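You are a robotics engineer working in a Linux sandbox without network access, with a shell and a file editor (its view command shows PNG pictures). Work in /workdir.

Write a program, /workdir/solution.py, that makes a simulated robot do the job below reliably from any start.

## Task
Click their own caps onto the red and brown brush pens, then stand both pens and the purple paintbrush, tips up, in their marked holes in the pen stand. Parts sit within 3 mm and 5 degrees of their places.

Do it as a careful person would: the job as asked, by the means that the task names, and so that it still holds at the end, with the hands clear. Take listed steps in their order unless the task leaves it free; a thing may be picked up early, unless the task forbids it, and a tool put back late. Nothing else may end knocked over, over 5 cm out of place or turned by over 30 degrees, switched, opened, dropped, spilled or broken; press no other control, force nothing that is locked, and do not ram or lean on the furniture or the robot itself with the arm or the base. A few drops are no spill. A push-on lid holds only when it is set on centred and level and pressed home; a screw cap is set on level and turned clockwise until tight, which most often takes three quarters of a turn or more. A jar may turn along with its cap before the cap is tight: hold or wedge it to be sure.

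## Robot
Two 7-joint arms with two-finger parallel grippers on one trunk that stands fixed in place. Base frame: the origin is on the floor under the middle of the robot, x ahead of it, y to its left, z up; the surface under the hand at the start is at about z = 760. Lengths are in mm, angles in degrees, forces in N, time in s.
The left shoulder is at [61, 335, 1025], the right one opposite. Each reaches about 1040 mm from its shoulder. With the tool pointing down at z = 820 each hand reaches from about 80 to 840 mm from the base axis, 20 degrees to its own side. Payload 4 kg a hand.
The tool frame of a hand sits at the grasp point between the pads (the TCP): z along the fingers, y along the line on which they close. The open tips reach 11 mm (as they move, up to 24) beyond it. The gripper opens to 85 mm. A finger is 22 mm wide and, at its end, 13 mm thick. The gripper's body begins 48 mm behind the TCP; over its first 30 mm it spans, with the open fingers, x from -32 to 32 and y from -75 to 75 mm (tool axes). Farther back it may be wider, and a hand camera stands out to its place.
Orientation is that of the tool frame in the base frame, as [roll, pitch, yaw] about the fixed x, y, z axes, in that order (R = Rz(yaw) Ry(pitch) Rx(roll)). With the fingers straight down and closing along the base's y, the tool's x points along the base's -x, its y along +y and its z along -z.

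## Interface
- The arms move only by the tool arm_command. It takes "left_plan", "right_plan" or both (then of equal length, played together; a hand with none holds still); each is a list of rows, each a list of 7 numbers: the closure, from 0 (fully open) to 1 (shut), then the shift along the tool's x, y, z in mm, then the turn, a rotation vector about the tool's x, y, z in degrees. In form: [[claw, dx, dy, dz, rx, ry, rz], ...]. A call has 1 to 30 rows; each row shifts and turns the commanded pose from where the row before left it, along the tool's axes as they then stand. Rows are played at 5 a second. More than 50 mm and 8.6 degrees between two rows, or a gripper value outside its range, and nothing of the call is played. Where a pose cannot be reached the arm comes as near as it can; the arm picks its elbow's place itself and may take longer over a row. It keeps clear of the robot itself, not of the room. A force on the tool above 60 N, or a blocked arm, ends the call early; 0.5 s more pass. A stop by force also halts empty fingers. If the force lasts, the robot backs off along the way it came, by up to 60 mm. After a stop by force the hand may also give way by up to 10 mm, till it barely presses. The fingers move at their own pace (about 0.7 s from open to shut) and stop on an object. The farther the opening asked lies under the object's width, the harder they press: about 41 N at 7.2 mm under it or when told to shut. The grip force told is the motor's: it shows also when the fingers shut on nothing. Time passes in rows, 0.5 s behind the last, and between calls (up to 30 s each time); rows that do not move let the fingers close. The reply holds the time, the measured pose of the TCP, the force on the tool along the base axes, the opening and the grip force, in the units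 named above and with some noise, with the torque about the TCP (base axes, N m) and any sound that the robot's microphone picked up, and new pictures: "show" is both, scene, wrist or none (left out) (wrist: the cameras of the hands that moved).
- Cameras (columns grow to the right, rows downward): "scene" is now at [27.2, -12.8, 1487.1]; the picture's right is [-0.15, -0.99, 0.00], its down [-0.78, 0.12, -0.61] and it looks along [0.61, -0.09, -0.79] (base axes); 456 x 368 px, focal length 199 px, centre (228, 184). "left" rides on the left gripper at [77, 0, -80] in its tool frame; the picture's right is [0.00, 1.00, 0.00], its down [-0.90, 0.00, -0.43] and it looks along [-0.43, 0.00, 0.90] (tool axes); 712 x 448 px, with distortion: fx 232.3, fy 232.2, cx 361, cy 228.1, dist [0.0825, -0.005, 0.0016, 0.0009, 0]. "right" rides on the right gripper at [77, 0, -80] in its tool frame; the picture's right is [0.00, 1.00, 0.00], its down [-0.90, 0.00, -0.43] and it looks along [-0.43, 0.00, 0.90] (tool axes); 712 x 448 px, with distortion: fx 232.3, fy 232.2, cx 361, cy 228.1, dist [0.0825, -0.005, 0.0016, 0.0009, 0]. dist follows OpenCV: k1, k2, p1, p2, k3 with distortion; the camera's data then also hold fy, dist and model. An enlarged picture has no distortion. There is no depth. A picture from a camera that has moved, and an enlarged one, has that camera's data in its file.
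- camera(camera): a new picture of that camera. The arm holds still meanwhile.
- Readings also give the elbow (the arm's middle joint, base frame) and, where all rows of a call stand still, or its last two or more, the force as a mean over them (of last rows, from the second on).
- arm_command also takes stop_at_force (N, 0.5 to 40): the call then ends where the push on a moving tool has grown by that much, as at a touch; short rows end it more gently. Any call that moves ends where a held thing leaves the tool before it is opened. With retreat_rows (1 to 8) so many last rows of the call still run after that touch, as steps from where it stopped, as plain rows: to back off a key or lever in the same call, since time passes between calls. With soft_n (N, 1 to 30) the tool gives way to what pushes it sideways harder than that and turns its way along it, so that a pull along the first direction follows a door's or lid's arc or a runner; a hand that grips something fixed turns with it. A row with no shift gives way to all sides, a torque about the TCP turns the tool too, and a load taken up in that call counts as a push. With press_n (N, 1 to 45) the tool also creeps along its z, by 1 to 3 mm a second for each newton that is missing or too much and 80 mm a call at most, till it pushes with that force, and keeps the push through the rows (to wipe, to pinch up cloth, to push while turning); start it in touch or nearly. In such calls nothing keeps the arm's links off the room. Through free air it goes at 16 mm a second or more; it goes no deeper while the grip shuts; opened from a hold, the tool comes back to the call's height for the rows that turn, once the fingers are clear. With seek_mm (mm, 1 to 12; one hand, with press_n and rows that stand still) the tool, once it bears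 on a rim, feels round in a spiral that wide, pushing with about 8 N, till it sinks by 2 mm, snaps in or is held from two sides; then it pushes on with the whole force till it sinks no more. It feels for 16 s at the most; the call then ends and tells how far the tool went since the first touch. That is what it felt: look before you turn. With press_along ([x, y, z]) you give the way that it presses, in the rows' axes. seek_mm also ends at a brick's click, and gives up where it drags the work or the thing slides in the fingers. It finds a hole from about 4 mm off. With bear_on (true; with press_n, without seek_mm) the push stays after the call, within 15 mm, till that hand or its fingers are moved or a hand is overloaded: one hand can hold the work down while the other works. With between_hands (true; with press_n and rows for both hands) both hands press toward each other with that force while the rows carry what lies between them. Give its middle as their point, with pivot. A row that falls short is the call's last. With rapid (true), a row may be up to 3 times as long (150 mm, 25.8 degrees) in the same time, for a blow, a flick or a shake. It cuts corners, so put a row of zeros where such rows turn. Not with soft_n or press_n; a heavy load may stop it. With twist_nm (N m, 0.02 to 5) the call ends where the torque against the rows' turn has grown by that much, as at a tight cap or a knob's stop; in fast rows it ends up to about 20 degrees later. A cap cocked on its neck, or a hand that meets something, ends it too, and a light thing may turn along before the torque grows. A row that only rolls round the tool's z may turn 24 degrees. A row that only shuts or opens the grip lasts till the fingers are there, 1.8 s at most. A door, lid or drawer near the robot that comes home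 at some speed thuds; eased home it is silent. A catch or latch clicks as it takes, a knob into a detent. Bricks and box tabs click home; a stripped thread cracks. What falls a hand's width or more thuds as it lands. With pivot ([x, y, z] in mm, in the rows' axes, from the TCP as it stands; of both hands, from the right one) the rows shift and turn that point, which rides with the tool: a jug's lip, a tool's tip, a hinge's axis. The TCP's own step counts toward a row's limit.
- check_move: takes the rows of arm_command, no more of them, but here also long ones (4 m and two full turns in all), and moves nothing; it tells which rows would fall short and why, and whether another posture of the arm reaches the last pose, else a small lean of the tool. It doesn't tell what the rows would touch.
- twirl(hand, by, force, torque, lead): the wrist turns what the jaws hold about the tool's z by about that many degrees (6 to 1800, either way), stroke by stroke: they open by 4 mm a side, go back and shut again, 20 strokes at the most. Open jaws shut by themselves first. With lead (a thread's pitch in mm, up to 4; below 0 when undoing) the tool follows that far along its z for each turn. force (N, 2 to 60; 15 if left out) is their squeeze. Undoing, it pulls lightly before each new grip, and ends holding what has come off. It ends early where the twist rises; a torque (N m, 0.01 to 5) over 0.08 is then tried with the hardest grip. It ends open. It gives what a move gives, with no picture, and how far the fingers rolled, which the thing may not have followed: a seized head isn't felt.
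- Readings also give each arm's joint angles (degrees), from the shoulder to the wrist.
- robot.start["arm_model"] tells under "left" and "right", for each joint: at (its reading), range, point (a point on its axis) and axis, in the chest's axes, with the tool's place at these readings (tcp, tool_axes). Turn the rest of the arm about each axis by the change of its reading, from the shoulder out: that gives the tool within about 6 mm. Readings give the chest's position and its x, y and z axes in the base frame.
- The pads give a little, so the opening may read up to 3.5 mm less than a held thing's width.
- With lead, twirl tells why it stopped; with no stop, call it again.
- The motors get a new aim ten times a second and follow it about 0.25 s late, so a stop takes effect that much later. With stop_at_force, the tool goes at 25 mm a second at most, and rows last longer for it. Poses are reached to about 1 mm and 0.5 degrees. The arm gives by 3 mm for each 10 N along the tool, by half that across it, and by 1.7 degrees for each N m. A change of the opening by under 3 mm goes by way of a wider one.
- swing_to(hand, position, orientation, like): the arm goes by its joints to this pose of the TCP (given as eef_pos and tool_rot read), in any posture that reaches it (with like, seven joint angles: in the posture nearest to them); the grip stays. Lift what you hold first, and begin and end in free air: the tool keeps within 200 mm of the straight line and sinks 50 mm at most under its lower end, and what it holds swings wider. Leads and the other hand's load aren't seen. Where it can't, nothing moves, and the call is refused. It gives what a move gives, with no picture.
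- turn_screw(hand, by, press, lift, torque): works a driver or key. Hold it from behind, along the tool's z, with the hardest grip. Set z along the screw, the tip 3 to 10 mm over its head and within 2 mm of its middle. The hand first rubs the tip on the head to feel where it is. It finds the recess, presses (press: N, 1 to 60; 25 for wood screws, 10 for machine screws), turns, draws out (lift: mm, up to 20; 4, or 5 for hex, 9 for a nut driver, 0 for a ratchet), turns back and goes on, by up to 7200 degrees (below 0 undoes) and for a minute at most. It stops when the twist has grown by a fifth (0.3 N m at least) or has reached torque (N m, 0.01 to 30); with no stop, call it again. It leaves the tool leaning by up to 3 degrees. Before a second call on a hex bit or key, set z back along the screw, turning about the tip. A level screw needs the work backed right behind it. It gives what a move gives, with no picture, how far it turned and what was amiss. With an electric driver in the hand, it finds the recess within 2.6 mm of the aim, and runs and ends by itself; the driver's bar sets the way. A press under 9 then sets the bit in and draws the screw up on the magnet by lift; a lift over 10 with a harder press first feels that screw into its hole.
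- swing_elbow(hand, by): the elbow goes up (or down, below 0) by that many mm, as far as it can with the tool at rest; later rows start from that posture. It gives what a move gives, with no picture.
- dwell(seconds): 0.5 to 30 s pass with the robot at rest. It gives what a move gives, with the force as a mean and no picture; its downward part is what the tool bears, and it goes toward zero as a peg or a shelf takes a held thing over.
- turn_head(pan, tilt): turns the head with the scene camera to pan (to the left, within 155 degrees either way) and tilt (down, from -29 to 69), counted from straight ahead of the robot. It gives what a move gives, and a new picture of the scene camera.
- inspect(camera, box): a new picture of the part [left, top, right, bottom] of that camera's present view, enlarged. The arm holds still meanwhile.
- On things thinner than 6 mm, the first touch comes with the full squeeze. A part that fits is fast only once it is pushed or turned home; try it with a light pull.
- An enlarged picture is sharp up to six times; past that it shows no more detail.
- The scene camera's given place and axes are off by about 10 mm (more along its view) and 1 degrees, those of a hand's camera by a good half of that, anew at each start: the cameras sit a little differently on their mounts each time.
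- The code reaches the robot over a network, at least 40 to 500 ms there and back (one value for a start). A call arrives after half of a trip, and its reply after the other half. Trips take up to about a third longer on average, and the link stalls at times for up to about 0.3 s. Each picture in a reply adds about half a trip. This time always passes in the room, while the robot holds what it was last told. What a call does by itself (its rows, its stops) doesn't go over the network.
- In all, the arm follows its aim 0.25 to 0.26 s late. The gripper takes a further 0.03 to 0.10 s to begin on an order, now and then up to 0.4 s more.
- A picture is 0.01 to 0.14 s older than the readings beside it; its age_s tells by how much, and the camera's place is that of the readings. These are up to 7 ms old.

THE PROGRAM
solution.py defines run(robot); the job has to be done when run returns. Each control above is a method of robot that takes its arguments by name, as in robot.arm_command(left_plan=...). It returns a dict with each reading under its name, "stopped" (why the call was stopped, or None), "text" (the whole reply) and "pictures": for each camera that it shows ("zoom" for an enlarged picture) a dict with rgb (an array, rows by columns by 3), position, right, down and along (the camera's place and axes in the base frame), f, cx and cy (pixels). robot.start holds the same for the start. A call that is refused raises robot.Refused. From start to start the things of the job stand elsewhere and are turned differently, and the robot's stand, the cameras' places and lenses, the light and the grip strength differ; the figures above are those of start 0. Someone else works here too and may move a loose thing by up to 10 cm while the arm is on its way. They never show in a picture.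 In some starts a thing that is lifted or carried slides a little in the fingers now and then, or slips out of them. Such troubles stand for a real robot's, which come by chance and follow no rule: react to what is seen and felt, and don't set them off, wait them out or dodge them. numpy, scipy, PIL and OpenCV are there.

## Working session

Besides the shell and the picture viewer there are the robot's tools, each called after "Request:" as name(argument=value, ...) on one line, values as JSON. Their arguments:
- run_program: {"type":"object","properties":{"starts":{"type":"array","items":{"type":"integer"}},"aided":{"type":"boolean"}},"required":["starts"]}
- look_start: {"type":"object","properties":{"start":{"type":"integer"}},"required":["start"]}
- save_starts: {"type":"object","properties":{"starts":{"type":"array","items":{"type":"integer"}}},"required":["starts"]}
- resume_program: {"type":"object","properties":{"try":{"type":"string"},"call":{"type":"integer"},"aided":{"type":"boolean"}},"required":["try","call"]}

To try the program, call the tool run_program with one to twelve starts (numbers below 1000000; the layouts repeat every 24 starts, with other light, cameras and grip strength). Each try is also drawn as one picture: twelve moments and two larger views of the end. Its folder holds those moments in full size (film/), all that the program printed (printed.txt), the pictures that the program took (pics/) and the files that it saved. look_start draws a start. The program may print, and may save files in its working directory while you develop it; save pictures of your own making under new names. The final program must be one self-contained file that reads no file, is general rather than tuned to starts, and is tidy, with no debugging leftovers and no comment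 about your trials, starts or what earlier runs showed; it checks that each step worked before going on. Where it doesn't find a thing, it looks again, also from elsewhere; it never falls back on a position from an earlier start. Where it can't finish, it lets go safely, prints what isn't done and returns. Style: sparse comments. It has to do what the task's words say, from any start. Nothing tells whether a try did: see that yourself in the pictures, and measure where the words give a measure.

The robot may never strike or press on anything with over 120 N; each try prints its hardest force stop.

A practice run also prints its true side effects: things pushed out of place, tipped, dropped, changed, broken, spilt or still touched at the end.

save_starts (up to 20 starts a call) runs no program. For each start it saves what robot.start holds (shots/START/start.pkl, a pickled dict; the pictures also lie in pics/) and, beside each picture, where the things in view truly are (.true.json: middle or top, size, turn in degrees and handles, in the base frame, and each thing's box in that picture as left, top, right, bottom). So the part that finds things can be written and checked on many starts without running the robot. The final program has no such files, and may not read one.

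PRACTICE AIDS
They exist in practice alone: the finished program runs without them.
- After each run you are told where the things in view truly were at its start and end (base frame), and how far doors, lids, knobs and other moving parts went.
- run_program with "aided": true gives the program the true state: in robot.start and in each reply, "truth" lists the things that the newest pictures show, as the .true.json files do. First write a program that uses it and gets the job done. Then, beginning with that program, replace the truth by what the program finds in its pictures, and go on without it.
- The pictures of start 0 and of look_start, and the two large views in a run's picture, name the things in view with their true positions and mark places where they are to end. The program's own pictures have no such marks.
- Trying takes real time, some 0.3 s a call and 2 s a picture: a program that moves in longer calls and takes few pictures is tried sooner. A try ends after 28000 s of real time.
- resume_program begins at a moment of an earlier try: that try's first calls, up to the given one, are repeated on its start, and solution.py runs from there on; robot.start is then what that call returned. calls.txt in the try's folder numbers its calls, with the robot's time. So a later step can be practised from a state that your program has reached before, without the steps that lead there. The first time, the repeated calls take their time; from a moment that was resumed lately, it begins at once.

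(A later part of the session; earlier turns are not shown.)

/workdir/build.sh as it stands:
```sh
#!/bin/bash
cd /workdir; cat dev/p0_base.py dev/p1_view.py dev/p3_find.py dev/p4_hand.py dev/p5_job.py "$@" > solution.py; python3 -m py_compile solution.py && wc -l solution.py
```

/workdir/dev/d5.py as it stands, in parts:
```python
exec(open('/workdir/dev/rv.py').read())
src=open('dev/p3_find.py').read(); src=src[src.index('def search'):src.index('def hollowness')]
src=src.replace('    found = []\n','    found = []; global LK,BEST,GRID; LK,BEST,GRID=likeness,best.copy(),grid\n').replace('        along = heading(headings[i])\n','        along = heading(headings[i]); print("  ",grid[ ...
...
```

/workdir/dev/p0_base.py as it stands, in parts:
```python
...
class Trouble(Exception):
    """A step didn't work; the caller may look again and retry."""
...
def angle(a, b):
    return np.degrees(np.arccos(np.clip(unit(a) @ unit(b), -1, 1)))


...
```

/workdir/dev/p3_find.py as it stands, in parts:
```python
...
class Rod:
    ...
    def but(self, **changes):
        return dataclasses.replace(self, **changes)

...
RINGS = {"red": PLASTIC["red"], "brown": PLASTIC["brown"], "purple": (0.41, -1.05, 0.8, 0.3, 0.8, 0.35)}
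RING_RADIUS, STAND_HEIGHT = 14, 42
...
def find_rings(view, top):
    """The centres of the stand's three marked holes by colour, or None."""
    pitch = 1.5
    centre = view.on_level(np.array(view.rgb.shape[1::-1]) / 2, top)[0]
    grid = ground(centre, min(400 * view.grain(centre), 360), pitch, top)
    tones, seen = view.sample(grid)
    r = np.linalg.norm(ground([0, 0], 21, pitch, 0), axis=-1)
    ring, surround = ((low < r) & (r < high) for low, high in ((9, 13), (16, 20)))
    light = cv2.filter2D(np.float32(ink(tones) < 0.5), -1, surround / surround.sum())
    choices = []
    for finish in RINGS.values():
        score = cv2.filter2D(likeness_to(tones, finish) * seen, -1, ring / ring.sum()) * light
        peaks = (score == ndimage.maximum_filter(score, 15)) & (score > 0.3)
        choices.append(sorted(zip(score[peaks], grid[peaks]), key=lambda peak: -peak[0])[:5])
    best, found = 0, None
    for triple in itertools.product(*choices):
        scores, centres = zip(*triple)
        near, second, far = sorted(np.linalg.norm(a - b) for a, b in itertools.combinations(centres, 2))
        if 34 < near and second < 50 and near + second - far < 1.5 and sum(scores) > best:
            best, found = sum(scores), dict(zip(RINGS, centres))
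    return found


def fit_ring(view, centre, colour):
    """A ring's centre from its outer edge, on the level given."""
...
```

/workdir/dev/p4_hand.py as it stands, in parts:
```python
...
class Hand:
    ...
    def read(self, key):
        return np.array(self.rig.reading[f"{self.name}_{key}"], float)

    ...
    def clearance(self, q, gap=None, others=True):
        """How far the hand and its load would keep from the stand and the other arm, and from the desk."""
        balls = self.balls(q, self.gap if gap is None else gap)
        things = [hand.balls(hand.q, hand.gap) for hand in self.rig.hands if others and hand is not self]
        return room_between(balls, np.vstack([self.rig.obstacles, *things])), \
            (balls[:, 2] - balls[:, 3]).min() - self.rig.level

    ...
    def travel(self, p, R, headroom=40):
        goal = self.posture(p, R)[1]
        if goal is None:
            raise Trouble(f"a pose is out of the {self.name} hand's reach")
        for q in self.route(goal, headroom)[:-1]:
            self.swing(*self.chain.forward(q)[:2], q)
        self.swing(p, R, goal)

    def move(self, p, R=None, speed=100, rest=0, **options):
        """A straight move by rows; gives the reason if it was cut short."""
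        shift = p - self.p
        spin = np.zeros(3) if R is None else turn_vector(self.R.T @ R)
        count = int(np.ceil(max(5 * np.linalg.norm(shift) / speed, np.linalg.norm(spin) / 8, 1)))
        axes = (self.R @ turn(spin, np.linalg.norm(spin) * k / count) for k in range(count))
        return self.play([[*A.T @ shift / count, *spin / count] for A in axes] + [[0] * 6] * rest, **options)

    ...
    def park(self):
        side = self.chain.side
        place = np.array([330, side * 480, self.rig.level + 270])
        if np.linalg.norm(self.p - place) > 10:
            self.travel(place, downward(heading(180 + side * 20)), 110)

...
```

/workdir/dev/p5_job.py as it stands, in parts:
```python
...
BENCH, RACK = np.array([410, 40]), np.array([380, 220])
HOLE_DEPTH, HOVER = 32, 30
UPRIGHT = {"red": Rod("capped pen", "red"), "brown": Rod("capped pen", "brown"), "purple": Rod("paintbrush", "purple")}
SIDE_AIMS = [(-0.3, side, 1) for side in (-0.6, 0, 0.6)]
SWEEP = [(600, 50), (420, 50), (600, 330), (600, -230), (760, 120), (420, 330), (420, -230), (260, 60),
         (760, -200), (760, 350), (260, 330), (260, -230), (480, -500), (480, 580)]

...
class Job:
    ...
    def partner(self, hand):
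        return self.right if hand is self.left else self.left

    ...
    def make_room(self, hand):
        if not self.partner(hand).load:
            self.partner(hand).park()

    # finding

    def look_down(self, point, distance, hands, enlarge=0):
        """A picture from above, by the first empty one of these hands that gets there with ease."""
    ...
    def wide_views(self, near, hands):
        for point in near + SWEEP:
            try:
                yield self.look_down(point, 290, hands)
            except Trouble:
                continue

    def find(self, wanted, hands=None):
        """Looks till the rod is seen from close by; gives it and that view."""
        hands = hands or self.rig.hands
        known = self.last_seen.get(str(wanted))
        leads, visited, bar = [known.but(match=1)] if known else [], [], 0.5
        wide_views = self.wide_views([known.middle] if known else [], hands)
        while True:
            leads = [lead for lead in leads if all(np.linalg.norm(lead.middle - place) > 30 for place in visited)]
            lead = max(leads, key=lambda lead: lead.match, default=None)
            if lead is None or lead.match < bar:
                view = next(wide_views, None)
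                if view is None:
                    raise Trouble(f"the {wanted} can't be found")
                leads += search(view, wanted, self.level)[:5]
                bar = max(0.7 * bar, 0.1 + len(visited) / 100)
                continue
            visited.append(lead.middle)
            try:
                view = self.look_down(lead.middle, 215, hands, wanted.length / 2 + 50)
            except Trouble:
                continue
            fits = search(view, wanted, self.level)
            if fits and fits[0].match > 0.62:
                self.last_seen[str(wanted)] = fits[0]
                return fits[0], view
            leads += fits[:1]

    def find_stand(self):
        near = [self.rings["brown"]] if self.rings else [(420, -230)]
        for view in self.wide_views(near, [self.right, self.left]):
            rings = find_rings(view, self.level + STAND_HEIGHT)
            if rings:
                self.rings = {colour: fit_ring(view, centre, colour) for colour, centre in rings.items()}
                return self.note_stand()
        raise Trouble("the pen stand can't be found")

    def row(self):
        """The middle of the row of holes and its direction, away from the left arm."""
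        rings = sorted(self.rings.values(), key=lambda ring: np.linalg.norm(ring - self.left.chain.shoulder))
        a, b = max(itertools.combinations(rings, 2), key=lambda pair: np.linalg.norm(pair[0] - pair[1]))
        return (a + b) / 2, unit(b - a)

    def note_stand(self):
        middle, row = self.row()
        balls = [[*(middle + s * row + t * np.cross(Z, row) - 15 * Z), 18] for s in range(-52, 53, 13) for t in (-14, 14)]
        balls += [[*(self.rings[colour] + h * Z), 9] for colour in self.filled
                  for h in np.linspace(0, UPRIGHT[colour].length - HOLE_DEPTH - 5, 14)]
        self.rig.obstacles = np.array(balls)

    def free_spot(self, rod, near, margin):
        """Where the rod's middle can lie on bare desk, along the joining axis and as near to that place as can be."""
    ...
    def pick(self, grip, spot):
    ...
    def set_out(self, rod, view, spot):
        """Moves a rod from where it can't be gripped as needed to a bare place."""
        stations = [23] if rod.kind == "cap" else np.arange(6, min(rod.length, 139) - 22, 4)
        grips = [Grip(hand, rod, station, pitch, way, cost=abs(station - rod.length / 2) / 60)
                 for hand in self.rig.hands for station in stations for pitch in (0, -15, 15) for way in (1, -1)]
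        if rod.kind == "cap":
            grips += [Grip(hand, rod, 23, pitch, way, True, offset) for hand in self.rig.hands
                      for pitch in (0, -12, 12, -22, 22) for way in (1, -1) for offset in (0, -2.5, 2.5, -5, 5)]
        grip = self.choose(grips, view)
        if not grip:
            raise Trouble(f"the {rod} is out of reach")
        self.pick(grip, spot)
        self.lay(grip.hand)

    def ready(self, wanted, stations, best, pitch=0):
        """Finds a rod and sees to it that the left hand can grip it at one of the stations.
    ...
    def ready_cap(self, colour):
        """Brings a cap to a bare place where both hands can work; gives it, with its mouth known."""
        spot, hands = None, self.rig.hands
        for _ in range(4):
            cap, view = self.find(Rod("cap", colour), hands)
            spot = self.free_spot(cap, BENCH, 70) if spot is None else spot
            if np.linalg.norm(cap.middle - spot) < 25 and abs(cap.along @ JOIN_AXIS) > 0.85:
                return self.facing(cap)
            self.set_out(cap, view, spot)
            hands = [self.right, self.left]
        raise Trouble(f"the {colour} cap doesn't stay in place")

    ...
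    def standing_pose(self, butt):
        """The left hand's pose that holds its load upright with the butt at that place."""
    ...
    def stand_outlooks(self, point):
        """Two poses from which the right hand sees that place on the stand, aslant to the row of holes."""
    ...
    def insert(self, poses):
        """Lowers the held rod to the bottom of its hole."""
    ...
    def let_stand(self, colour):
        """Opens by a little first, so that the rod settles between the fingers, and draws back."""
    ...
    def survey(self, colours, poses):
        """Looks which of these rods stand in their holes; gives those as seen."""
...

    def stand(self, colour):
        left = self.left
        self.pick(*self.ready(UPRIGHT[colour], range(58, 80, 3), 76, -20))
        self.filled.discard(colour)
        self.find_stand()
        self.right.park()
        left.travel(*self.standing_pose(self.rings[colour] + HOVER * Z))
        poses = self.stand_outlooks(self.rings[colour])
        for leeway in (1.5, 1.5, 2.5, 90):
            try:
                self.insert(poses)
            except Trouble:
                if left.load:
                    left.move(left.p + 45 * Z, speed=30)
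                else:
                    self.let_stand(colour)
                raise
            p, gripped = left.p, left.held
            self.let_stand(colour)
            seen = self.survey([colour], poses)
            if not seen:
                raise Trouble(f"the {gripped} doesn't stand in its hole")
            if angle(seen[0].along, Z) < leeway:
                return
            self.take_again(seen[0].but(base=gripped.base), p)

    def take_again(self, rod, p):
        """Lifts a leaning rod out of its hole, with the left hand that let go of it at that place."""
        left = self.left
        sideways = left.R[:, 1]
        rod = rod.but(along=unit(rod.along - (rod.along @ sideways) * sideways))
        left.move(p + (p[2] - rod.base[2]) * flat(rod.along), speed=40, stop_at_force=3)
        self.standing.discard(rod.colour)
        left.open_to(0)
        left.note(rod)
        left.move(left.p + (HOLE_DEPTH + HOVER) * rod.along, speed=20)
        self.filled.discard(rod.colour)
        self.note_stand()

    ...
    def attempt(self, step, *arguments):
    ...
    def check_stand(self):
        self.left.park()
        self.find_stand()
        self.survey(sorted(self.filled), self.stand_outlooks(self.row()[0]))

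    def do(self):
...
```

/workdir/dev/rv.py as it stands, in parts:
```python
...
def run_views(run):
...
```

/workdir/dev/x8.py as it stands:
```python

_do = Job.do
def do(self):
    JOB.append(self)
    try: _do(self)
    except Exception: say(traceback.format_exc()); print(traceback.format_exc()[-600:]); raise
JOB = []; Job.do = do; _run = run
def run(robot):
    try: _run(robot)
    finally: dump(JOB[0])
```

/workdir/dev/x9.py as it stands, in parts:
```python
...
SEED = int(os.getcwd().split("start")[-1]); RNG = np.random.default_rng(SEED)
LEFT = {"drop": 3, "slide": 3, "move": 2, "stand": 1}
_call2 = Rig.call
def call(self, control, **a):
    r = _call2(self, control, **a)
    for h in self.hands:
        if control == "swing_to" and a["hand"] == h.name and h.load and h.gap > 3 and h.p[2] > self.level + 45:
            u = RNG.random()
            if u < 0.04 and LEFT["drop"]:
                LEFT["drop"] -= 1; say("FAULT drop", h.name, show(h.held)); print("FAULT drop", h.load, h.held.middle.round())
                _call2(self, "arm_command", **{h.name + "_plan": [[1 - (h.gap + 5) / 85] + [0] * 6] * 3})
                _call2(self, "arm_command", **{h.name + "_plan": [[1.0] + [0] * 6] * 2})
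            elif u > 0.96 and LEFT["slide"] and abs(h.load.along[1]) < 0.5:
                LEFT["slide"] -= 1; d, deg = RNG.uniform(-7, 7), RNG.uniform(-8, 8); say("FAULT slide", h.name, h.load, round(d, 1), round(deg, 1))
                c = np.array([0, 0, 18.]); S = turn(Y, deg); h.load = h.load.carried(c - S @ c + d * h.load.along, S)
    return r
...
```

```bash
cd /workdir && python3 - <<'E'
def sub(p,a,b):
    s=open(p).read(); assert s.count(a)==1,(p,a,s.count(a)); open(p,'w').write(s.replace(a,b))
p='dev/p3_find.py'
sub(p,'''    """The centres of the stand's three marked holes by colour, or None."""''','''    """The centres of the stand's marked holes by colour: all three in a row, else the likeliest one, if any."""''')
sub(p,'''    best, found = 0, None
    for triple''','''    singles = [(*peaks[0], colour) for colour, peaks in zip(RINGS, choices) if peaks and peaks[0][0] > 0.6]
    best, found = 0, {colour: centre for _, centre, colour in sorted(singles, key=lambda peak: peak[0])[-1:]}
    for triple''')
p='dev/p4_hand.py'
sub(p,'''        if goal is None:
            raise Trouble(f"a pose is out of the {self.name} hand's reach")
''','''        if goal is None or self.clearance(goal)[0] < -8:
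            raise Trouble(f"a pose is out of the {self.name} hand's reach")
''')
p='dev/p5_job.py'
sub(p,'''SWEEP = [(600, 50), (420, 50), (600, 330), (600, -230), (760, 120), (420, 330), (420, -230), (260, 60),
         (760, -200), (760, 350), (260, 330), (260, -230), (480, -500), (480, 580)]''','''SWEEP = [(600, 50), (420, 50), (600, 330), (600, -230), (740, 120), (420, 330), (420, -230), (260, 60),
         (700, -100), (700, 330), (260, 330), (260, -230), (450, -480), (450, 560)]''')
sub(p,'''        if not self.partner(hand).load:
            self.partner(hand).park()
''','''        if not self.partner(hand).load:
            with contextlib.suppress(Trouble):
                self.partner(hand).park()
''')
sub(p,'''self.look_down(lead.middle, 215, hands, wanted.length / 2 + 50)''','''self.look_down(lead.middle, 215 if lead.match > 0.45 else 300, hands, wanted.length / 2 + 50)''')
sub(p,'''        near = [self.rings["brown"]] if self.rings else [(420, -230)]
        for view in self.wide_views(near, [self.right, self.left]):
            rings = find_rings(view, self.level + STAND_HEIGHT)
            if rings:
''','''        hands, top = [self.right, self.left], self.level + STAND_HEIGHT
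        for view in self.wide_views([self.rings.get("brown", (420, -230))], hands):
            rings = find_rings(view, top)
            if len(rings) == 1:
                with contextlib.suppress(Trouble):
                    view = self.look_down(*rings.values(), 310, hands)
                    rings = find_rings(view, top)
            if len(rings) == 3:
''')
sub(p,'''            raise Trouble(f"the {rod} is out of reach")
        self.pick(grip, spot)
''','''            raise Trouble(f"the {rod} is out of reach")
        if grip.hand is self.right and rod.kind != "cap":
            spot = self.free_spot(rod, BENCH, 45)
        self.pick(grip, spot)
''')
sub(p,'''        self.find_stand()
        self.right.park()
''','''        self.find_stand()
        self.make_room(left)
''')
sub(p,'''        self.left.park()
        self.find_stand()
        self.survey(sorted(self.filled), self.stand_outlooks(self.row()[0]))
''','''        self.find_stand()
        if self.filled:
            self.survey(sorted(self.filled), self.stand_outlooks(self.row()[0]))
''')
sub(p,'''                for _ in range(4):
                    if colour not in self.standing and not self.attempt(self.stand, colour) and colour in self.filled:
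                        self.attempt(self.check_stand)
            if self.filled:
                self.attempt(self.check_stand)
''','''                for _ in range(5):
                    if colour not in self.standing and not self.attempt(self.stand, colour):
                        self.attempt(self.check_stand)
            self.attempt(self.check_stand)
''')
E
export OMP_NUM_THREADS=1 OPENBLAS_NUM_THREADS=1; cat > /tmp/a.py <<'E'
exec(open('/workdir/dev/rv.py').read())
V,level=run_views('014_start6')
for n,v in V.items():
    if 40<n<180 and 'zoom' not in v.file: print(n,{k:x.round() for k,x in find_rings(v,level+42).items()})
E
python3 /tmp/a.py
```

```text
43 {'brown': array([ 399., -141.,  802.])}
46 {'red': array([399., -99., 802.])}
48 {}
51 {}
56 {}
59 {}
62 {}
67 {'brown': array([ 399., -140.,  802.])}
70 {'brown': array([ 400., -141.,  802.])}
75 {'red': array([399., -99., 802.]), 'brown': array([ 399., -141.,  802.]), 'purple': array([ 399., -183.,  802.])}
83 {}
88 {}
107 {}
109 {'red': array([400., -98., 802.]), 'brown': array([ 400., -140.,  802.]), 'purple': array([ 401., -182.,  802.])}
112 {'red': array([400., -97., 802.]), 'brown': array([ 400., -139.,  802.]), 'purple': array([ 401., -181.,  802.])}
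115 {}
121 {'red': array([401., -98., 802.])}
```

```bash
cd /workdir && python3 - <<'E'
def sub(p,a,b):
    s=open(p).read(); assert s.count(a)==1,(p,a,s.count(a)); open(p,'w').write(s.replace(a,b))
p='dev/p5_job.py'
s=open(p).read()
i=s.index("    def find_stand(self):"); j=s.index("    def row(self):")
s=s[:i]+'''    def find_stand(self):
        hands, top = [self.right, self.left], self.level + STAND_HEIGHT
        for view in self.wide_views([self.rings.get("brown", (420, -230))], hands):
            with contextlib.suppress(Trouble):
                rings = find_rings(view, top)
                if len(rings) == 1:
                    view = self.look_down(*rings.values(), 310, hands)
                    rings = find_rings(view, top)
                if len(rings) == 3:
                    self.rings = {colour: fit_ring(view, centre, colour) for colour, centre in rings.items()}
                    return self.note_stand()
        raise Trouble("the pen stand can't be found")

'''+s[j:]
i=s.index("    def stand(self, colour):"); j=s.index("    def take_again(self")
s=s[:i]+'''    def stand(self, colour):
        left = self.left
        self.pick(*self.ready(UPRIGHT[colour], range(58, 80, 3), 76, -20))
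        self.filled.discard(colour)
        self.find_stand()
        self.make_room(left)
        try:
            left.travel(*self.standing_pose(self.rings[colour] + HOVER * Z))
            self.plant(colour, self.stand_outlooks(self.rings[colour]))
        except Dropped:
            self.let_stand(colour)
            raise
        except Trouble:
            if left.load:
                left.move(left.p + 45 * Z, speed=30)
            raise

    def plant(self, colour, poses):
        """Leaves the held rod in its hole, and sets it anew if it comes to lean."""
        for leeway in (1.5, 1.5, 2.5, 90):
            self.insert(poses)
            p, gripped = self.left.p, self.left.held
            self.let_stand(colour)
            seen = self.survey([colour], poses)
            if not seen:
                raise Trouble(f"the {gripped} doesn't stand in its hole")
            if angle(seen[0].along, Z) < leeway:
                return
            self.take_again(seen[0].but(base=gripped.base), p)

'''+s[j:]
open(p,'w').write(s)
E
sed -i 's/if u < 0.04 and/if u < (0.05 if h.load.kind in ("pen", "cap") else 0.09) and/; s/LEFT = {"drop": 3/LEFT = {"drop": 4/' dev/x9.py; ./build.sh dev/dbg.py dev/x8.py dev/x9.py
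```

```text
1501 solution.py
```

Request:
run_program(starts=[6,7,8,9,10,11,12,13], aided=true)

```text
start 6: the program ran to its end; ended at 3167 s after 1361 calls; force stops 0; side effects: mister was pushed out of place; picture: runs/015_start6/film.png
truly, at the start (base frame, mm): red brush pen middle [511.0, 287.0, 765.0], turned -156.0 degrees; brown brush pen middle [512.0, 234.0, 765.0], turned -153.0 degrees; round paintbrush middle [540.0, 80.0, 770.0], turned -71.0 degrees; red pen cap middle [696.0, 214.0, 766.0], turned 17.0 degrees; brown pen cap middle [677.0, 204.0, 767.0], turned 25.0 degrees; pen stand middle [400.0, -140.0, 781.0], turned -90.0 degrees; black brush pen middle [587.0, 499.0, 766.0], turned -94.0 degrees; blue brush pen middle [581.0, 529.0, 766.0], turned -94.0 degrees; green brush pen middle [587.0, 557.0, 766.0], turned -91.0 degrees; stained paper towel middle [613.0, 348.0, 764.0]; black pen cap middle [637.0, 497.0, 767.0], turned -94.0 degrees; yellow brush pen middle [581.0, 589.0, 766.0], turned -92.0 degrees; blue pen cap middle [631.0, 528.0, 767.0], turned -94.0 degrees; green pen cap middle [637.0, 558.0, 767.0], turned -91.0 degrees; yellow pen cap middle [631.0, 589.0, 767.0], turned -92.0 degrees; sketchbook cover middle [595.0, -43.0, 764.0], turned to -0.0 degrees (shut 180.0, open 0.0)
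truly, at the end (base frame, mm): red brush pen middle [414.0, -110.0, 835.0], turned -128.0 degrees; brown brush pen middle [406.0, -153.0, 835.0], turned 45.0 degrees; round paintbrush middle [242.0, 459.0, 764.0], turned -67.0 degrees; red pen cap middle [415.0, -110.0, 886.0], turned 39.0 degrees; brown pen cap middle [407.0, -153.0, 886.0], turned 39.0 degrees; sponge middle [550.0, -410.0, 776.0]; masking tape middle [560.0, -530.0, 769.0], turned -90.0 degrees; blue brush pen middle [581.0, 529.0, 766.0], turned -94.0 degrees; black brush pen middle [587.0, 499.0, 766.0], turned -94.0 degrees; green brush pen middle [587.0, 557.0, 766.0], turned -91.0 degrees; yellow brush pen middle [581.0, 589.0, 766.0], turned -92.0 degrees; mixing dish middle [540.0, -265.0, 765.0], turned -86.0 degrees; blue pen cap middle [631.0, 528.0, 767.0], turned -94.0 degrees; black pen cap middle [637.0, 497.0, 767.0], turned -94.0 degrees; stained paper towel middle [613.0, 348.0, 764.0]; green pen cap middle [637.0, 558.0, 767.0], turned -91.0 degrees
truly, parts that move: sketchbook cover turns from 180 (shut) to 0 (open) degrees: -0 at the start, -0 to -0 on the way, -0 at the end; supply box lid turns from 0 (shut) to 125 (open) degrees: -0 at the start, -0 to -0 on the way, -0 at the end; desk fan vanes turns from 0 (shut) to 180 (open) degrees: 0 at the start, 0 to 0 on the way, 0 at the end; water mister trigger turns from 0 (shut) to 20 (open) degrees: -0 at the start, -0 to 1.7 on the way, -0 at the end; paint box lid turns from 0 (shut) to 180 (open) degrees: 180 at the start, 180 to 180 on the way, 180 at the end
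FAULT drop red pen [406. 193. 815.]
Setback: the red pen slipped out of the fingers
Setback: the brown cap isn't where it was
Setback: the brown cap isn't where it was
FAULT drop brown pen [432. 288. 815.]
Setback: the brown pen slipped out of the fingers
FAULT drop purple paintbrush [ 400. -183.  925.]
Setback: the left hand didn't get there: None
Setback: the purple paintbrush can't be found
Setback: the purple paintbrush can't be found
Setback: the purple paintbrush can't be found
FAULT drop purple paintbrush [ 398. -194.  925.]
Setback: the purple paintbrush can't be made out over its hole
Setback: a pose is out of the left hand's reach
Setback: a pose is out of the left hand's reach
Setback: a pose is out of the left hand's reach
Setback: a pose is out of the left hand's reach
Setback: a pose is out of the left hand's reach
Not done: stand the purple paintbrush in its hole

start 7: the program ran to its end; ended at 1315 s after 704 calls; force stops 0; side effects: none; picture: runs/015_start7/film.png
truly, at the start (base frame, mm): red brush pen middle [511.0, 87.0, 765.0], turned -156.0 degrees; brown brush pen middle [509.0, 36.0, 765.0], turned -153.0 degrees; round paintbrush middle [544.0, -123.0, 770.0], turned -67.0 degrees; red pen cap middle [696.0, 14.0, 766.0], turned 17.0 degrees; brown pen cap middle [674.0, 5.0, 767.0], turned 24.0 degrees; pen stand middle [400.0, -340.0, 781.0], turned -90.0 degrees; sketchbook cover middle [607.0, -243.0, 764.0], turned to -0.0 degrees (shut 180.0, open 0.0); stained paper towel middle [613.0, 148.0, 764.0]; mixing dish middle [540.0, -465.0, 765.0], turned -86.0 degrees; black brush pen middle [587.0, 299.0, 766.0], turned -94.0 degrees; rinse jar middle [675.0, -435.0, 807.0], turned -90.0 degrees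; blue brush pen middle [581.0, 329.0, 766.0], turned -94.0 degrees; sketchbook middle [595.0, -32.0, 764.0], turned -87.0 degrees; green brush pen middle [587.0, 357.0, 766.0], turned -91.0 degrees; black pen cap middle [637.0, 297.0, 767.0], turned -94.0 degrees; blue pen cap middle [631.0, 328.0, 767.0], turned -94.0 degrees
truly, at the end (base frame, mm): red brush pen middle [401.0, -298.0, 835.0], turned 100.0 degrees; brown brush pen middle [400.0, -339.0, 835.0], turned -117.0 degrees; round paintbrush middle [400.0, -382.0, 863.0], turned 120.0 degrees; red pen cap middle [401.0, -298.0, 886.0], turned 47.0 degrees; brown pen cap middle [401.0, -340.0, 886.0], turned -36.0 degrees; pen stand middle [400.0, -340.0, 781.0], turned -90.0 degrees; mixing dish middle [540.0, -465.0, 765.0], turned -86.0 degrees; watercolour block middle [565.0, 535.0, 765.0], turned -93.0 degrees; sponge middle [550.0, -610.0, 776.0]; yellow brush pen middle [581.0, 389.0, 766.0], turned -92.0 degrees; green brush pen middle [587.0, 357.0, 766.0], turned -91.0 degrees; blue brush pen middle [581.0, 329.0, 766.0], turned -94.0 degrees; black brush pen middle [587.0, 299.0, 766.0], turned -94.0 degrees; yellow pen cap middle [631.0, 389.0, 767.0], turned -92.0 degrees; rinse jar middle [675.0, -435.0, 807.0], turned -90.0 degrees; green pen cap middle [637.0, 358.0, 767.0], turned -91.0 degrees
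truly, parts that move: sketchbook cover turns from 180 (shut) to 0 (open) degrees: -0 at the start, -0 to -0 on the way, -0 at the end; supply box lid turns from 0 (shut) to 125 (open) degrees: -0 at the start, -0 to -0 on the way, -0 at the end
FAULT drop red pen [371. 220. 834.]
Setback: the red pen slipped out of the fingers
FAULT drop brown cap [425. 110. 837.]
Setback: the brown cap slipped out of the fingers
FAULT drop brown pen [392. 244. 840.]
Setback: the red cap isn't where it was
FAULT drop red pen [364. 221. 833.]
Setback: the purple ring can't be made out
Both pens are capped, and all three stand in their holes.

start 8: the program ran to its end; ended at 1479 s after 769 calls; force stops 0; side effects: none; picture: runs/015_start8/film.png
truly, at the start (base frame, mm): red brush pen middle [511.0, 287.0, 765.0], turned -156.0 degrees; brown brush pen middle [512.0, 234.0, 765.0], turned -153.0 degrees; round paintbrush middle [544.0, 77.0, 770.0], turned -67.0 degrees; red pen cap middle [696.0, 214.0, 766.0], turned 17.0 degrees; brown pen cap middle [677.0, 204.0, 767.0], turned 25.0 degrees; pen stand middle [400.0, -140.0, 781.0], turned -90.0 degrees; stained paper towel middle [613.0, 348.0, 764.0]; sketchbook middle [595.0, 168.0, 764.0], turned -87.0 degrees; sketchbook cover middle [607.0, -43.0, 764.0], turned to -0.0 degrees (shut 180.0, open 0.0); black brush pen middle [587.0, 499.0, 766.0], turned -94.0 degrees; blue brush pen middle [581.0, 529.0, 766.0], turned -94.0 degrees; mixing dish middle [540.0, -265.0, 765.0], turned -86.0 degrees; black pen cap middle [637.0, 497.0, 767.0], turned -94.0 degrees; set square middle [763.0, 357.0, 785.0], turned -87.0 degrees; green brush pen middle [587.0, 557.0, 766.0], turned -91.0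 degrees; blue pen cap middle [631.0, 528.0, 767.0], turned -94.0 degrees
truly, at the end (base frame, mm): red brush pen middle [419.0, -80.0, 835.0], turned 133.0 degrees; brown brush pen middle [412.0, -122.0, 835.0], turned 128.0 degrees; round paintbrush middle [407.0, -159.0, 864.0], turned 95.0 degrees; red pen cap middle [420.0, -79.0, 886.0], turned 44.0 degrees; brown pen cap middle [412.0, -121.0, 886.0], turned 59.0 degrees; sponge middle [550.0, -410.0, 776.0]; masking tape middle [560.0, -530.0, 769.0], turned -90.0 degrees; blue brush pen middle [581.0, 529.0, 766.0], turned -94.0 degrees; black brush pen middle [587.0, 499.0, 766.0], turned -94.0 degrees; green brush pen middle [587.0, 557.0, 766.0], turned -91.0 degrees; yellow brush pen middle [581.0, 589.0, 766.0], turned -92.0 degrees; mixing dish middle [540.0, -265.0, 765.0], turned -86.0 degrees; black pen cap middle [637.0, 497.0, 767.0], turned -94.0 degrees; stained paper towel middle [613.0, 348.0, 764.0]; watercolour block middle [565.0, 735.0, 765.0], turned -93.0 degrees; pen stand middle [412.0, -122.0, 781.0], turned -99.0 degrees
truly, parts that move: sketchbook cover turns from 180 (shut) to 0 (open) degrees: -0 at the start, -0 to -0 on the way, -0 at the end; supply box lid turns from 0 (shut) to 125 (open) degrees: -0 at the start, -0 to -0 on the way, -0 at the end
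Setback: the red pen isn't where it was
FAULT drop brown cap [483. 100. 815.]
Setback: the brown cap slipped out of the fingers
Setback: the red cap isn't where it was
FAULT drop brown capped pen [386. 272. 806.]
Setback: the brown capped pen slipped out of the fingers
FAULT drop brown capped pen [ 399. -141.  875.]
Setback: the left hand didn't get there: None
FAULT drop brown capped pen [ 412. -122.  875.]
Both pens are capped, and all three stand in their holes.

start 9: the program ran to its end; ended at 2161 s after 978 calls; force stops 0; side effects: none; picture: runs/015_start9/film.png
truly, at the start (base frame, mm): red brush pen middle [511.0, 238.0, 765.0], turned -156.0 degrees; brown brush pen middle [511.0, 184.0, 765.0], turned -153.0 degrees; round paintbrush middle [544.0, 27.0, 770.0], turned -67.0 degrees; red pen cap middle [696.0, 164.0, 766.0], turned 18.0 degrees; brown pen cap middle [677.0, 155.0, 767.0], turned 25.0 degrees; pen stand middle [400.0, -190.0, 781.0], turned -90.0 degrees; stained paper towel middle [613.0, 298.0, 764.0]; sketchbook cover middle [607.0, -93.0, 764.0], turned to -0.0 degrees (shut 180.0, open 0.0); black brush pen middle [586.0, 449.0, 766.0], turned -94.0 degrees; mixing dish middle [540.0, -315.0, 765.0], turned -86.0 degrees; blue brush pen middle [580.0, 479.0, 766.0], turned -94.0 degrees; green brush pen middle [586.0, 507.0, 766.0], turned -91.0 degrees; rinse jar middle [675.0, -285.0, 807.0], turned -90.0 degrees; black pen cap middle [637.0, 447.0, 767.0], turned -94.0 degrees; blue pen cap middle [631.0, 478.0, 767.0], turned -94.0 degrees; sketchbook middle [595.0, 119.0, 764.0], turned -87.0 degrees
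truly, at the end (base frame, mm): red brush pen middle [399.0, -148.0, 835.0], turned -176.0 degrees; brown brush pen middle [400.0, -190.0, 835.0], turned 36.0 degrees; round paintbrush middle [377.0, 222.0, 764.0], turned 75.0 degrees; red pen cap middle [400.0, -147.0, 886.0], turned 77.0 degrees; brown pen cap middle [401.0, -190.0, 886.0], turned -35.0 degrees; sponge middle [550.0, -460.0, 776.0]; blue brush pen middle [580.0, 479.0, 766.0], turned -94.0 degrees; masking tape middle [560.0, -580.0, 769.0], turned -90.0 degrees; yellow brush pen middle [580.0, 539.0, 766.0], turned -92.0 degrees; green brush pen middle [586.0, 507.0, 766.0], turned -91.0 degrees; black brush pen middle [586.0, 449.0, 766.0], turned -94.0 degrees; mixing dish middle [549.0, -311.0, 765.0], turned -91.0 degrees; pen stand middle [400.0, -190.0, 781.0], turned -90.0 degrees; blue pen cap middle [631.0, 478.0, 767.0], turned -94.0 degrees; yellow pen cap middle [631.0, 540.0, 767.0], turned -92.0 degrees; green pen cap middle [637.0, 508.0, 767.0], turned -91.0 degrees
truly, parts that move: sketchbook cover turns from 180 (shut) to 0 (open) degrees: -0 at the start, -0 to -0 on the way, -0 at the end
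FAULT drop red pen [435. 264. 842.]
Setback: the red pen slipped out of the fingers
Setback: the brown pen isn't where it was
FAULT drop red capped pen [360. 132. 843.]
Setback: the red capped pen slipped out of the fingers
FAULT drop brown capped pen [380. 220. 806.]
Setback: the brown capped pen slipped out of the fingers
FAULT drop purple paintbrush [ 423. -246.  930.]
Setback: the purple paintbrush slipped out of the fingers
Setback: the purple paintbrush isn't where it was
Setback: no clear way for the right hand
Setback: no clear way for the right hand
Setback: no clear way for the right hand
Setback: no clear way for the right hand
Setback: the left hand didn't get there: out of reach
Setback: the left hand didn't get there: out of reach
Setback: the left hand didn't get there: out of reach
Setback: the left hand didn't get there: out of reach
Not done: stand the purple paintbrush in its hole

start 10: the program crashed; ended at 1128 s after 512 calls; force stops 0; side effects: none; picture: runs/015_start10/film.png
truly, at the start (base frame, mm): red brush pen middle [561.0, 138.0, 765.0], turned -156.0 degrees; brown brush pen middle [561.0, 84.0, 765.0], turned -153.0 degrees; round paintbrush middle [594.0, -73.0, 770.0], turned -67.0 degrees; red pen cap middle [746.0, 64.0, 766.0], turned 18.0 degrees; brown pen cap middle [727.0, 55.0, 767.0], turned 25.0 degrees; pen stand middle [450.0, -290.0, 781.0], turned -90.0 degrees; sketchbook cover middle [657.0, -193.0, 764.0], turned to -0.0 degrees (shut 180.0, open 0.0); stained paper towel middle [663.0, 198.0, 764.0]; sketchbook middle [645.0, 19.0, 764.0], turned -87.0 degrees; black brush pen middle [636.0, 349.0, 766.0], turned -94.0 degrees; blue brush pen middle [630.0, 379.0, 766.0], turned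 -94.0 degrees
truly, at the end (base frame, mm): red brush pen middle [374.0, 220.0, 766.0], turned -107.0 degrees; brown brush pen middle [417.0, -140.0, 767.0], turned -156.0 degrees; round paintbrush middle [450.0, -332.0, 864.0], turned 89.0 degrees; red pen cap middle [423.0, 208.0, 767.0], turned 76.0 degrees; brown pen cap middle [435.0, -187.0, 768.0], turned -68.0 degrees; black brush pen middle [636.0, 349.0, 766.0], turned -94.0 degrees; blue brush pen middle [630.0, 379.0, 766.0], turned -94.0 degrees; green brush pen middle [636.0, 407.0, 766.0], turned -91.0 degrees; stained paper towel middle [663.0, 198.0, 764.0]; yellow brush pen middle [630.0, 439.0, 766.0], turned -92.0 degrees; blue pen cap middle [681.0, 378.0, 767.0], turned -94.0 degrees; pen stand middle [450.0, -290.0, 781.0], turned -90.0 degrees; green pen cap middle [687.0, 408.0, 767.0], turned -91.0 degrees; yellow pen cap middle [681.0, 440.0, 767.0], turned -92.0 degrees; mixing dish middle [590.0, -415.0, 765.0], turned -86.0 degrees; sponge middle [600.0, -560.0, 776.0]
truly, parts that move: sketchbook cover turns from 180 (shut) to 0 (open) degrees: -0 at the start, -0 to -0 on the way, -0 at the end; supply box lid turns from 0 (shut) to 125 (open) degrees: -0 at the start, -0 to -0 on the way, -0 at the end
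ce
    balls = self.balls(q, self.gap if gap is None else gap)
  File "solution.py", line 654, in balls
    balls = self.chain.balls(q, gap)
  File "solution.py", line 132, in balls
    p, R, points, _ = self.forward(q)
                      ~~~~~~~~~~~~^^^
  File "solution.py", line 90, in forward
    for axis, point, change in zip(self.axes, self.points, q - self.at):
                                                           ~~^~~~~~~~~
TypeError: unsupported operand type(s) for -: 'NoneType' and 'float'

Traceback (most recent call last):
  File "solution.py", line 1466, in run
    try: _run(robot)
         ~~~~^^^^^^^
  File "solution.py", line 1385, in run
    job.do()
    ~~~~~~^^
  File "solution.py", line 1462, in do
    try: _do(self)
         ~~~^^^^^^
  File "solution.py", line 1367, in do
    if colour not in self.standing and not self.attempt(self.stand, colour):
                                           ~~~~~~~~~~~~^^^^^^^^^^^^^^^^^^^^
  File "solution.py", line 1341, in attempt
    step(*arguments)
    ~~~~^^^^^^^^^^^^
  File "solution.py", line 1416, in g
    try: r = f(*a, **k)
             ~^^^^^^^^^
  File "solution.py", line 1270, in stand
    self.pick(*self.ready(UPRIGHT[colour], range(58, 80, 3), 76, -20))
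    ~~~~~~~~~^^^^^^^^^^^^^^^^^^^^^^^^^^^^^^^^^^^^^^^^^^^^^^^^^^^^^^^^^
  File "solution.py", line 1493, in pick
    return _pick(self, grip, spot)
  File "solution.py", line 1416, in g
    try: r = f(*a, **k)
             ~^^^^^^^^^
  File "solution.py", line 1005, in pick
    hand.open_to(85 if hand.clearance(hand.posture(*grip.pose(self.level + 60))[1], 85)[0] > 10 else grip.opening)
                       ~~~~~~~~~~~~~~^^^^^^^^^^^^^^^^^^^^^^^^^^^^^^^^^^^^^^^^^^^^^^^^^^
  File "solution.py", line 662, in clearance
    balls = self.balls(q, self.gap if gap is None else gap)
  File "solution.py", line 654, in balls
    balls = self.chain.balls(q, gap)
  File "solution.py", line 132, in balls
    p, R, points, _ = self.forward(q)
                      ~~~~~~~~~~~~^^^
  File "solution.py", line 90, in forward
    for axis, point, change in zip(self.axes, self.points, q - self.at):
                                                           ~~^~~~~~~~~
TypeError: unsupported operand type(s) for -: 'NoneType' and 'float'

start 11: the program ran to its end; ended at 1399 s after 702 calls; force stops 0; side effects: none; picture: runs/015_start11/film.png
truly, at the start (base frame, mm): red brush pen middle [511.0, 187.0, 765.0], turned -156.0 degrees; brown brush pen middle [512.0, 134.0, 765.0], turned -153.0 degrees; round paintbrush middle [544.0, -23.0, 770.0], turned -67.0 degrees; red pen cap middle [696.0, 114.0, 766.0], turned 17.0 degrees; brown pen cap middle [677.0, 104.0, 767.0], turned 25.0 degrees; pen stand middle [400.0, -240.0, 781.0], turned -90.0 degrees; sketchbook cover middle [607.0, -143.0, 764.0], turned to -0.0 degrees (shut 180.0, open 0.0); sketchbook middle [595.0, 68.0, 764.0], turned -87.0 degrees; stained paper towel middle [613.0, 248.0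, 764.0]; mixing dish middle [540.0, -365.0, 765.0], turned -86.0 degrees; rinse jar middle [675.0, -335.0, 807.0], turned -90.0 degrees; ochre ink pencil middle [703.0, -27.0, 764.0], turned 3.0 degrees; black brush pen middle [587.0, 399.0, 766.0], turned -94.0 degrees; sky paint cake middle [746.0, -130.0, 769.0], turned -89.0 degrees; emerald paint cake middle [746.0, -152.0, 769.0], turned -91.0 degrees; green paint cake middle [746.0, -174.0, 769.0], turned -88.0 degrees
truly, at the end (base frame, mm): red brush pen middle [400.0, -198.0, 835.0], turned 41.0 degrees; brown brush pen middle [400.0, -239.0, 835.0], turned 104.0 degrees; round paintbrush middle [399.0, -282.0, 863.0], turned 103.0 degrees; red pen cap middle [401.0, -199.0, 886.0], turned -35.0 degrees; brown pen cap middle [399.0, -239.0, 886.0], turned 139.0 degrees; sponge middle [550.0, -510.0, 776.0]; pen stand middle [400.0, -240.0, 781.0], turned -90.0 degrees; mixing dish middle [540.0, -365.0, 765.0], turned -86.0 degrees; yellow brush pen middle [581.0, 489.0, 766.0], turned -92.0 degrees; blue brush pen middle [581.0, 429.0, 766.0], turned -94.0 degrees; green brush pen middle [587.0, 457.0, 766.0], turned -91.0 degrees; black brush pen middle [587.0, 399.0, 766.0], turned -94.0 degrees; masking tape middle [560.0, -630.0, 769.0], turned -90.0 degrees; watercolour block middle [565.0, 635.0, 765.0], turned -93.0 degrees; yellow pen cap middle [631.0, 489.0, 767.0], turned -92.0 degrees; blue pen cap middle [631.0, 428.0, 767.0], turned -94.0 degrees
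truly, parts that move: sketchbook cover turns from 180 (shut) to 0 (open) degrees: -0 at the start, -0 to -0 on the way, -0 at the end; supply box lid turns from 0 (shut) to 125 (open) degrees: -0 at the start, -0 to -0 on the way, -0 at the end
Setback: the red pen isn't where it was
Setback: the brown pen isn't where it was
FAULT drop red capped pen [376. 228. 806.]
Setback: the red capped pen slipped out of the fingers
FAULT drop brown pen [414. 162. 815.]
Setback: the brown pen slipped out of the fingers
FAULT drop brown cap [435.  27. 821.]
Setback: the brown cap slipped out of the fingers
FAULT drop brown cap [439.  35. 820.]
Setback: the brown cap slipped out of the fingers
Both pens are capped, and all three stand in their holes.

start 12: the program ran to its end; ended at 1681 s after 743 calls; force stops 0; side effects: none; picture: runs/015_start12/film.png
truly, at the start (base frame, mm): red brush pen middle [511.0, 137.0, 765.0], turned -156.0 degrees; brown brush pen middle [512.0, 84.0, 765.0], turned -153.0 degrees; round paintbrush middle [544.0, -73.0, 770.0], turned -67.0 degrees; red pen cap middle [696.0, 64.0, 766.0], turned 17.0 degrees; brown pen cap middle [677.0, 54.0, 767.0], turned 25.0 degrees; pen stand middle [400.0, -290.0, 781.0], turned -90.0 degrees; sketchbook cover middle [607.0, -193.0, 764.0], turned to -0.0 degrees (shut 180.0, open 0.0); sketchbook middle [595.0, 18.0, 764.0], turned -87.0 degrees; stained paper towel middle [613.0, 198.0, 764.0]; black brush pen middle [587.0, 349.0, 766.0], turned -94.0 degrees; ochre ink pencil middle [703.0, -77.0, 764.0], turned 3.0 degrees; mixing dish middle [540.0, -415.0, 765.0], turned -86.0 degrees; blue brush pen middle [581.0, 379.0, 766.0], turned -94.0 degrees; sky paint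 cake middle [746.0, -180.0, 769.0], turned -89.0 degrees; rinse jar middle [675.0, -385.0, 807.0], turned -90.0 degrees; black pen cap middle [637.0, 347.0, 767.0], turned -94.0 degrees
truly, at the end (base frame, mm): red brush pen middle [401.0, -247.0, 835.0], turned -27.0 degrees; brown brush pen middle [401.0, -290.0, 835.0], turned 106.0 degrees; round paintbrush middle [399.0, -331.0, 864.0], turned 134.0 degrees; red pen cap middle [401.0, -248.0, 886.0], turned -87.0 degrees; brown pen cap middle [401.0, -289.0, 886.0], turned 44.0 degrees; pen stand middle [400.0, -290.0, 781.0], turned -90.0 degrees; sponge middle [550.0, -560.0, 776.0]; mixing dish middle [540.0, -415.0, 765.0], turned -86.0 degrees; yellow brush pen middle [581.0, 439.0, 766.0], turned -92.0 degrees; watercolour block middle [565.0, 585.0, 765.0], turned -93.0 degrees; green brush pen middle [587.0, 407.0, 766.0], turned -91.0 degrees; blue brush pen middle [581.0, 379.0, 766.0], turned -94.0 degrees; black brush pen middle [587.0, 349.0, 766.0], turned -94.0 degrees; masking tape middle [560.0, -680.0, 769.0], turned -90.0 degrees; yellow pen cap middle [631.0, 439.0, 767.0], turned -92.0 degrees; green pen cap middle [637.0, 408.0, 767.0], turned -91.0 degrees
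truly, parts that move: sketchbook cover turns from 180 (shut) to 0 (open) degrees: -0 at the start, -0 to -0 on the way, -0 at the end; supply box lid turns from 0 (shut) to 125 (open) degrees: -0 at the start, -0 to -0 on the way, -0 at the end
Setback: the red cap isn't where it was
Setback: the brown cap isn't where it was
FAULT drop purple paintbrush [ 463. -237.  920.]
Setback: the purple paintbrush slipped out of the fingers
FAULT drop purple paintbrush [410.  40. 806.]
Setback: the purple paintbrush slipped out of the fingers
FAULT drop purple paintbrush [389. -44. 904.]
Setback: the purple paintbrush slipped out of the fingers
FAULT drop red capped pen [371. 219. 831.]
Setback: the red capped pen slipped out of the fingers
Both pens are capped, and all three stand in their holes.

start 13: the program ran to its end; ended at 1530 s after 701 calls; force stops 0; side effects: none; picture: runs/015_start13/film.png
truly, at the start (base frame, mm): red brush pen middle [511.0, 87.0, 765.0], turned -156.0 degrees; brown brush pen middle [511.0, 34.0, 765.0], turned -153.0 degrees; round paintbrush middle [544.0, -123.0, 770.0], turned -67.0 degrees; red pen cap middle [696.0, 14.0, 766.0], turned 17.0 degrees; brown pen cap middle [677.0, 4.0, 767.0], turned 25.0 degrees; pen stand middle [400.0, -340.0, 781.0], turned -90.0 degrees; sketchbook cover middle [607.0, -243.0, 764.0], turned to -0.0 degrees (shut 180.0, open 0.0); stained paper towel middle [613.0, 148.0, 764.0]; black brush pen middle [587.0, 299.0, 766.0], turned -94.0 degrees; sketchbook middle [595.0, -32.0, 764.0], turned -87.0 degrees; rinse jar middle [675.0, -435.0, 807.0], turned -90.0 degrees; mixing dish middle [540.0, -465.0, 765.0], turned -86.0 degrees; blue brush pen middle [581.0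, 329.0, 766.0], turned -94.0 degrees; ochre ink pencil middle [703.0, -127.0, 764.0], turned 3.0 degrees; black pen cap middle [637.0, 297.0, 767.0], turned -94.0 degrees; emerald paint cake middle [746.0, -252.0, 769.0], turned -91.0 degrees
truly, at the end (base frame, mm): red brush pen middle [400.0, -298.0, 835.0], turned -134.0 degrees; brown brush pen middle [400.0, -340.0, 835.0], turned 114.0 degrees; round paintbrush middle [400.0, -382.0, 863.0], turned -73.0 degrees; red pen cap middle [400.0, -297.0, 886.0], turned 44.0 degrees; brown pen cap middle [401.0, -339.0, 886.0], turned 41.0 degrees; pen stand middle [400.0, -340.0, 781.0], turned -90.0 degrees; mixing dish middle [540.0, -465.0, 765.0], turned -86.0 degrees; watercolour block middle [565.0, 535.0, 765.0], turned -93.0 degrees; sponge middle [550.0, -610.0, 776.0]; yellow brush pen middle [581.0, 389.0, 766.0], turned -92.0 degrees; green brush pen middle [587.0, 357.0, 766.0], turned -91.0 degrees; blue brush pen middle [581.0, 329.0, 766.0], turned -94.0 degrees; black brush pen middle [587.0, 299.0, 766.0], turned -94.0 degrees; yellow pen cap middle [631.0, 389.0, 767.0], turned -92.0 degrees; rinse jar middle [675.0, -435.0, 807.0], turned -90.0 degrees; green pen cap middle [637.0, 358.0, 767.0], turned -91.0 degrees
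truly, parts that move: sketchbook cover turns from 180 (shut) to 0 (open) degrees: -0 at the start, -0 to -0 on the way, -0 at the end; supply box lid turns from 0 (shut) to 125 (open) degrees: -0 at the start, -0 to -0 on the way, -0 at the end; paint box lid turns from 0 (shut) to 180 (open) degrees: 180 at the start, 180 to 180 on the way, 180 at the end
FAULT drop red pen [390. 241. 841.]
Setback: the red pen slipped out of the fingers
Setback: the red pen isn't where it was
Setback: the red pen isn't where it was
FAULT drop purple paintbrush [ 483. -255.  911.]
Setback: the purple paintbrush slipped out of the fingers
FAULT drop purple paintbrush [ 400. -383.  925.]
Setback: the left hand didn't get there: None
FAULT drop purple paintbrush [389. -55. 896.]
Both pens are capped, and all three stand in their holes.
```

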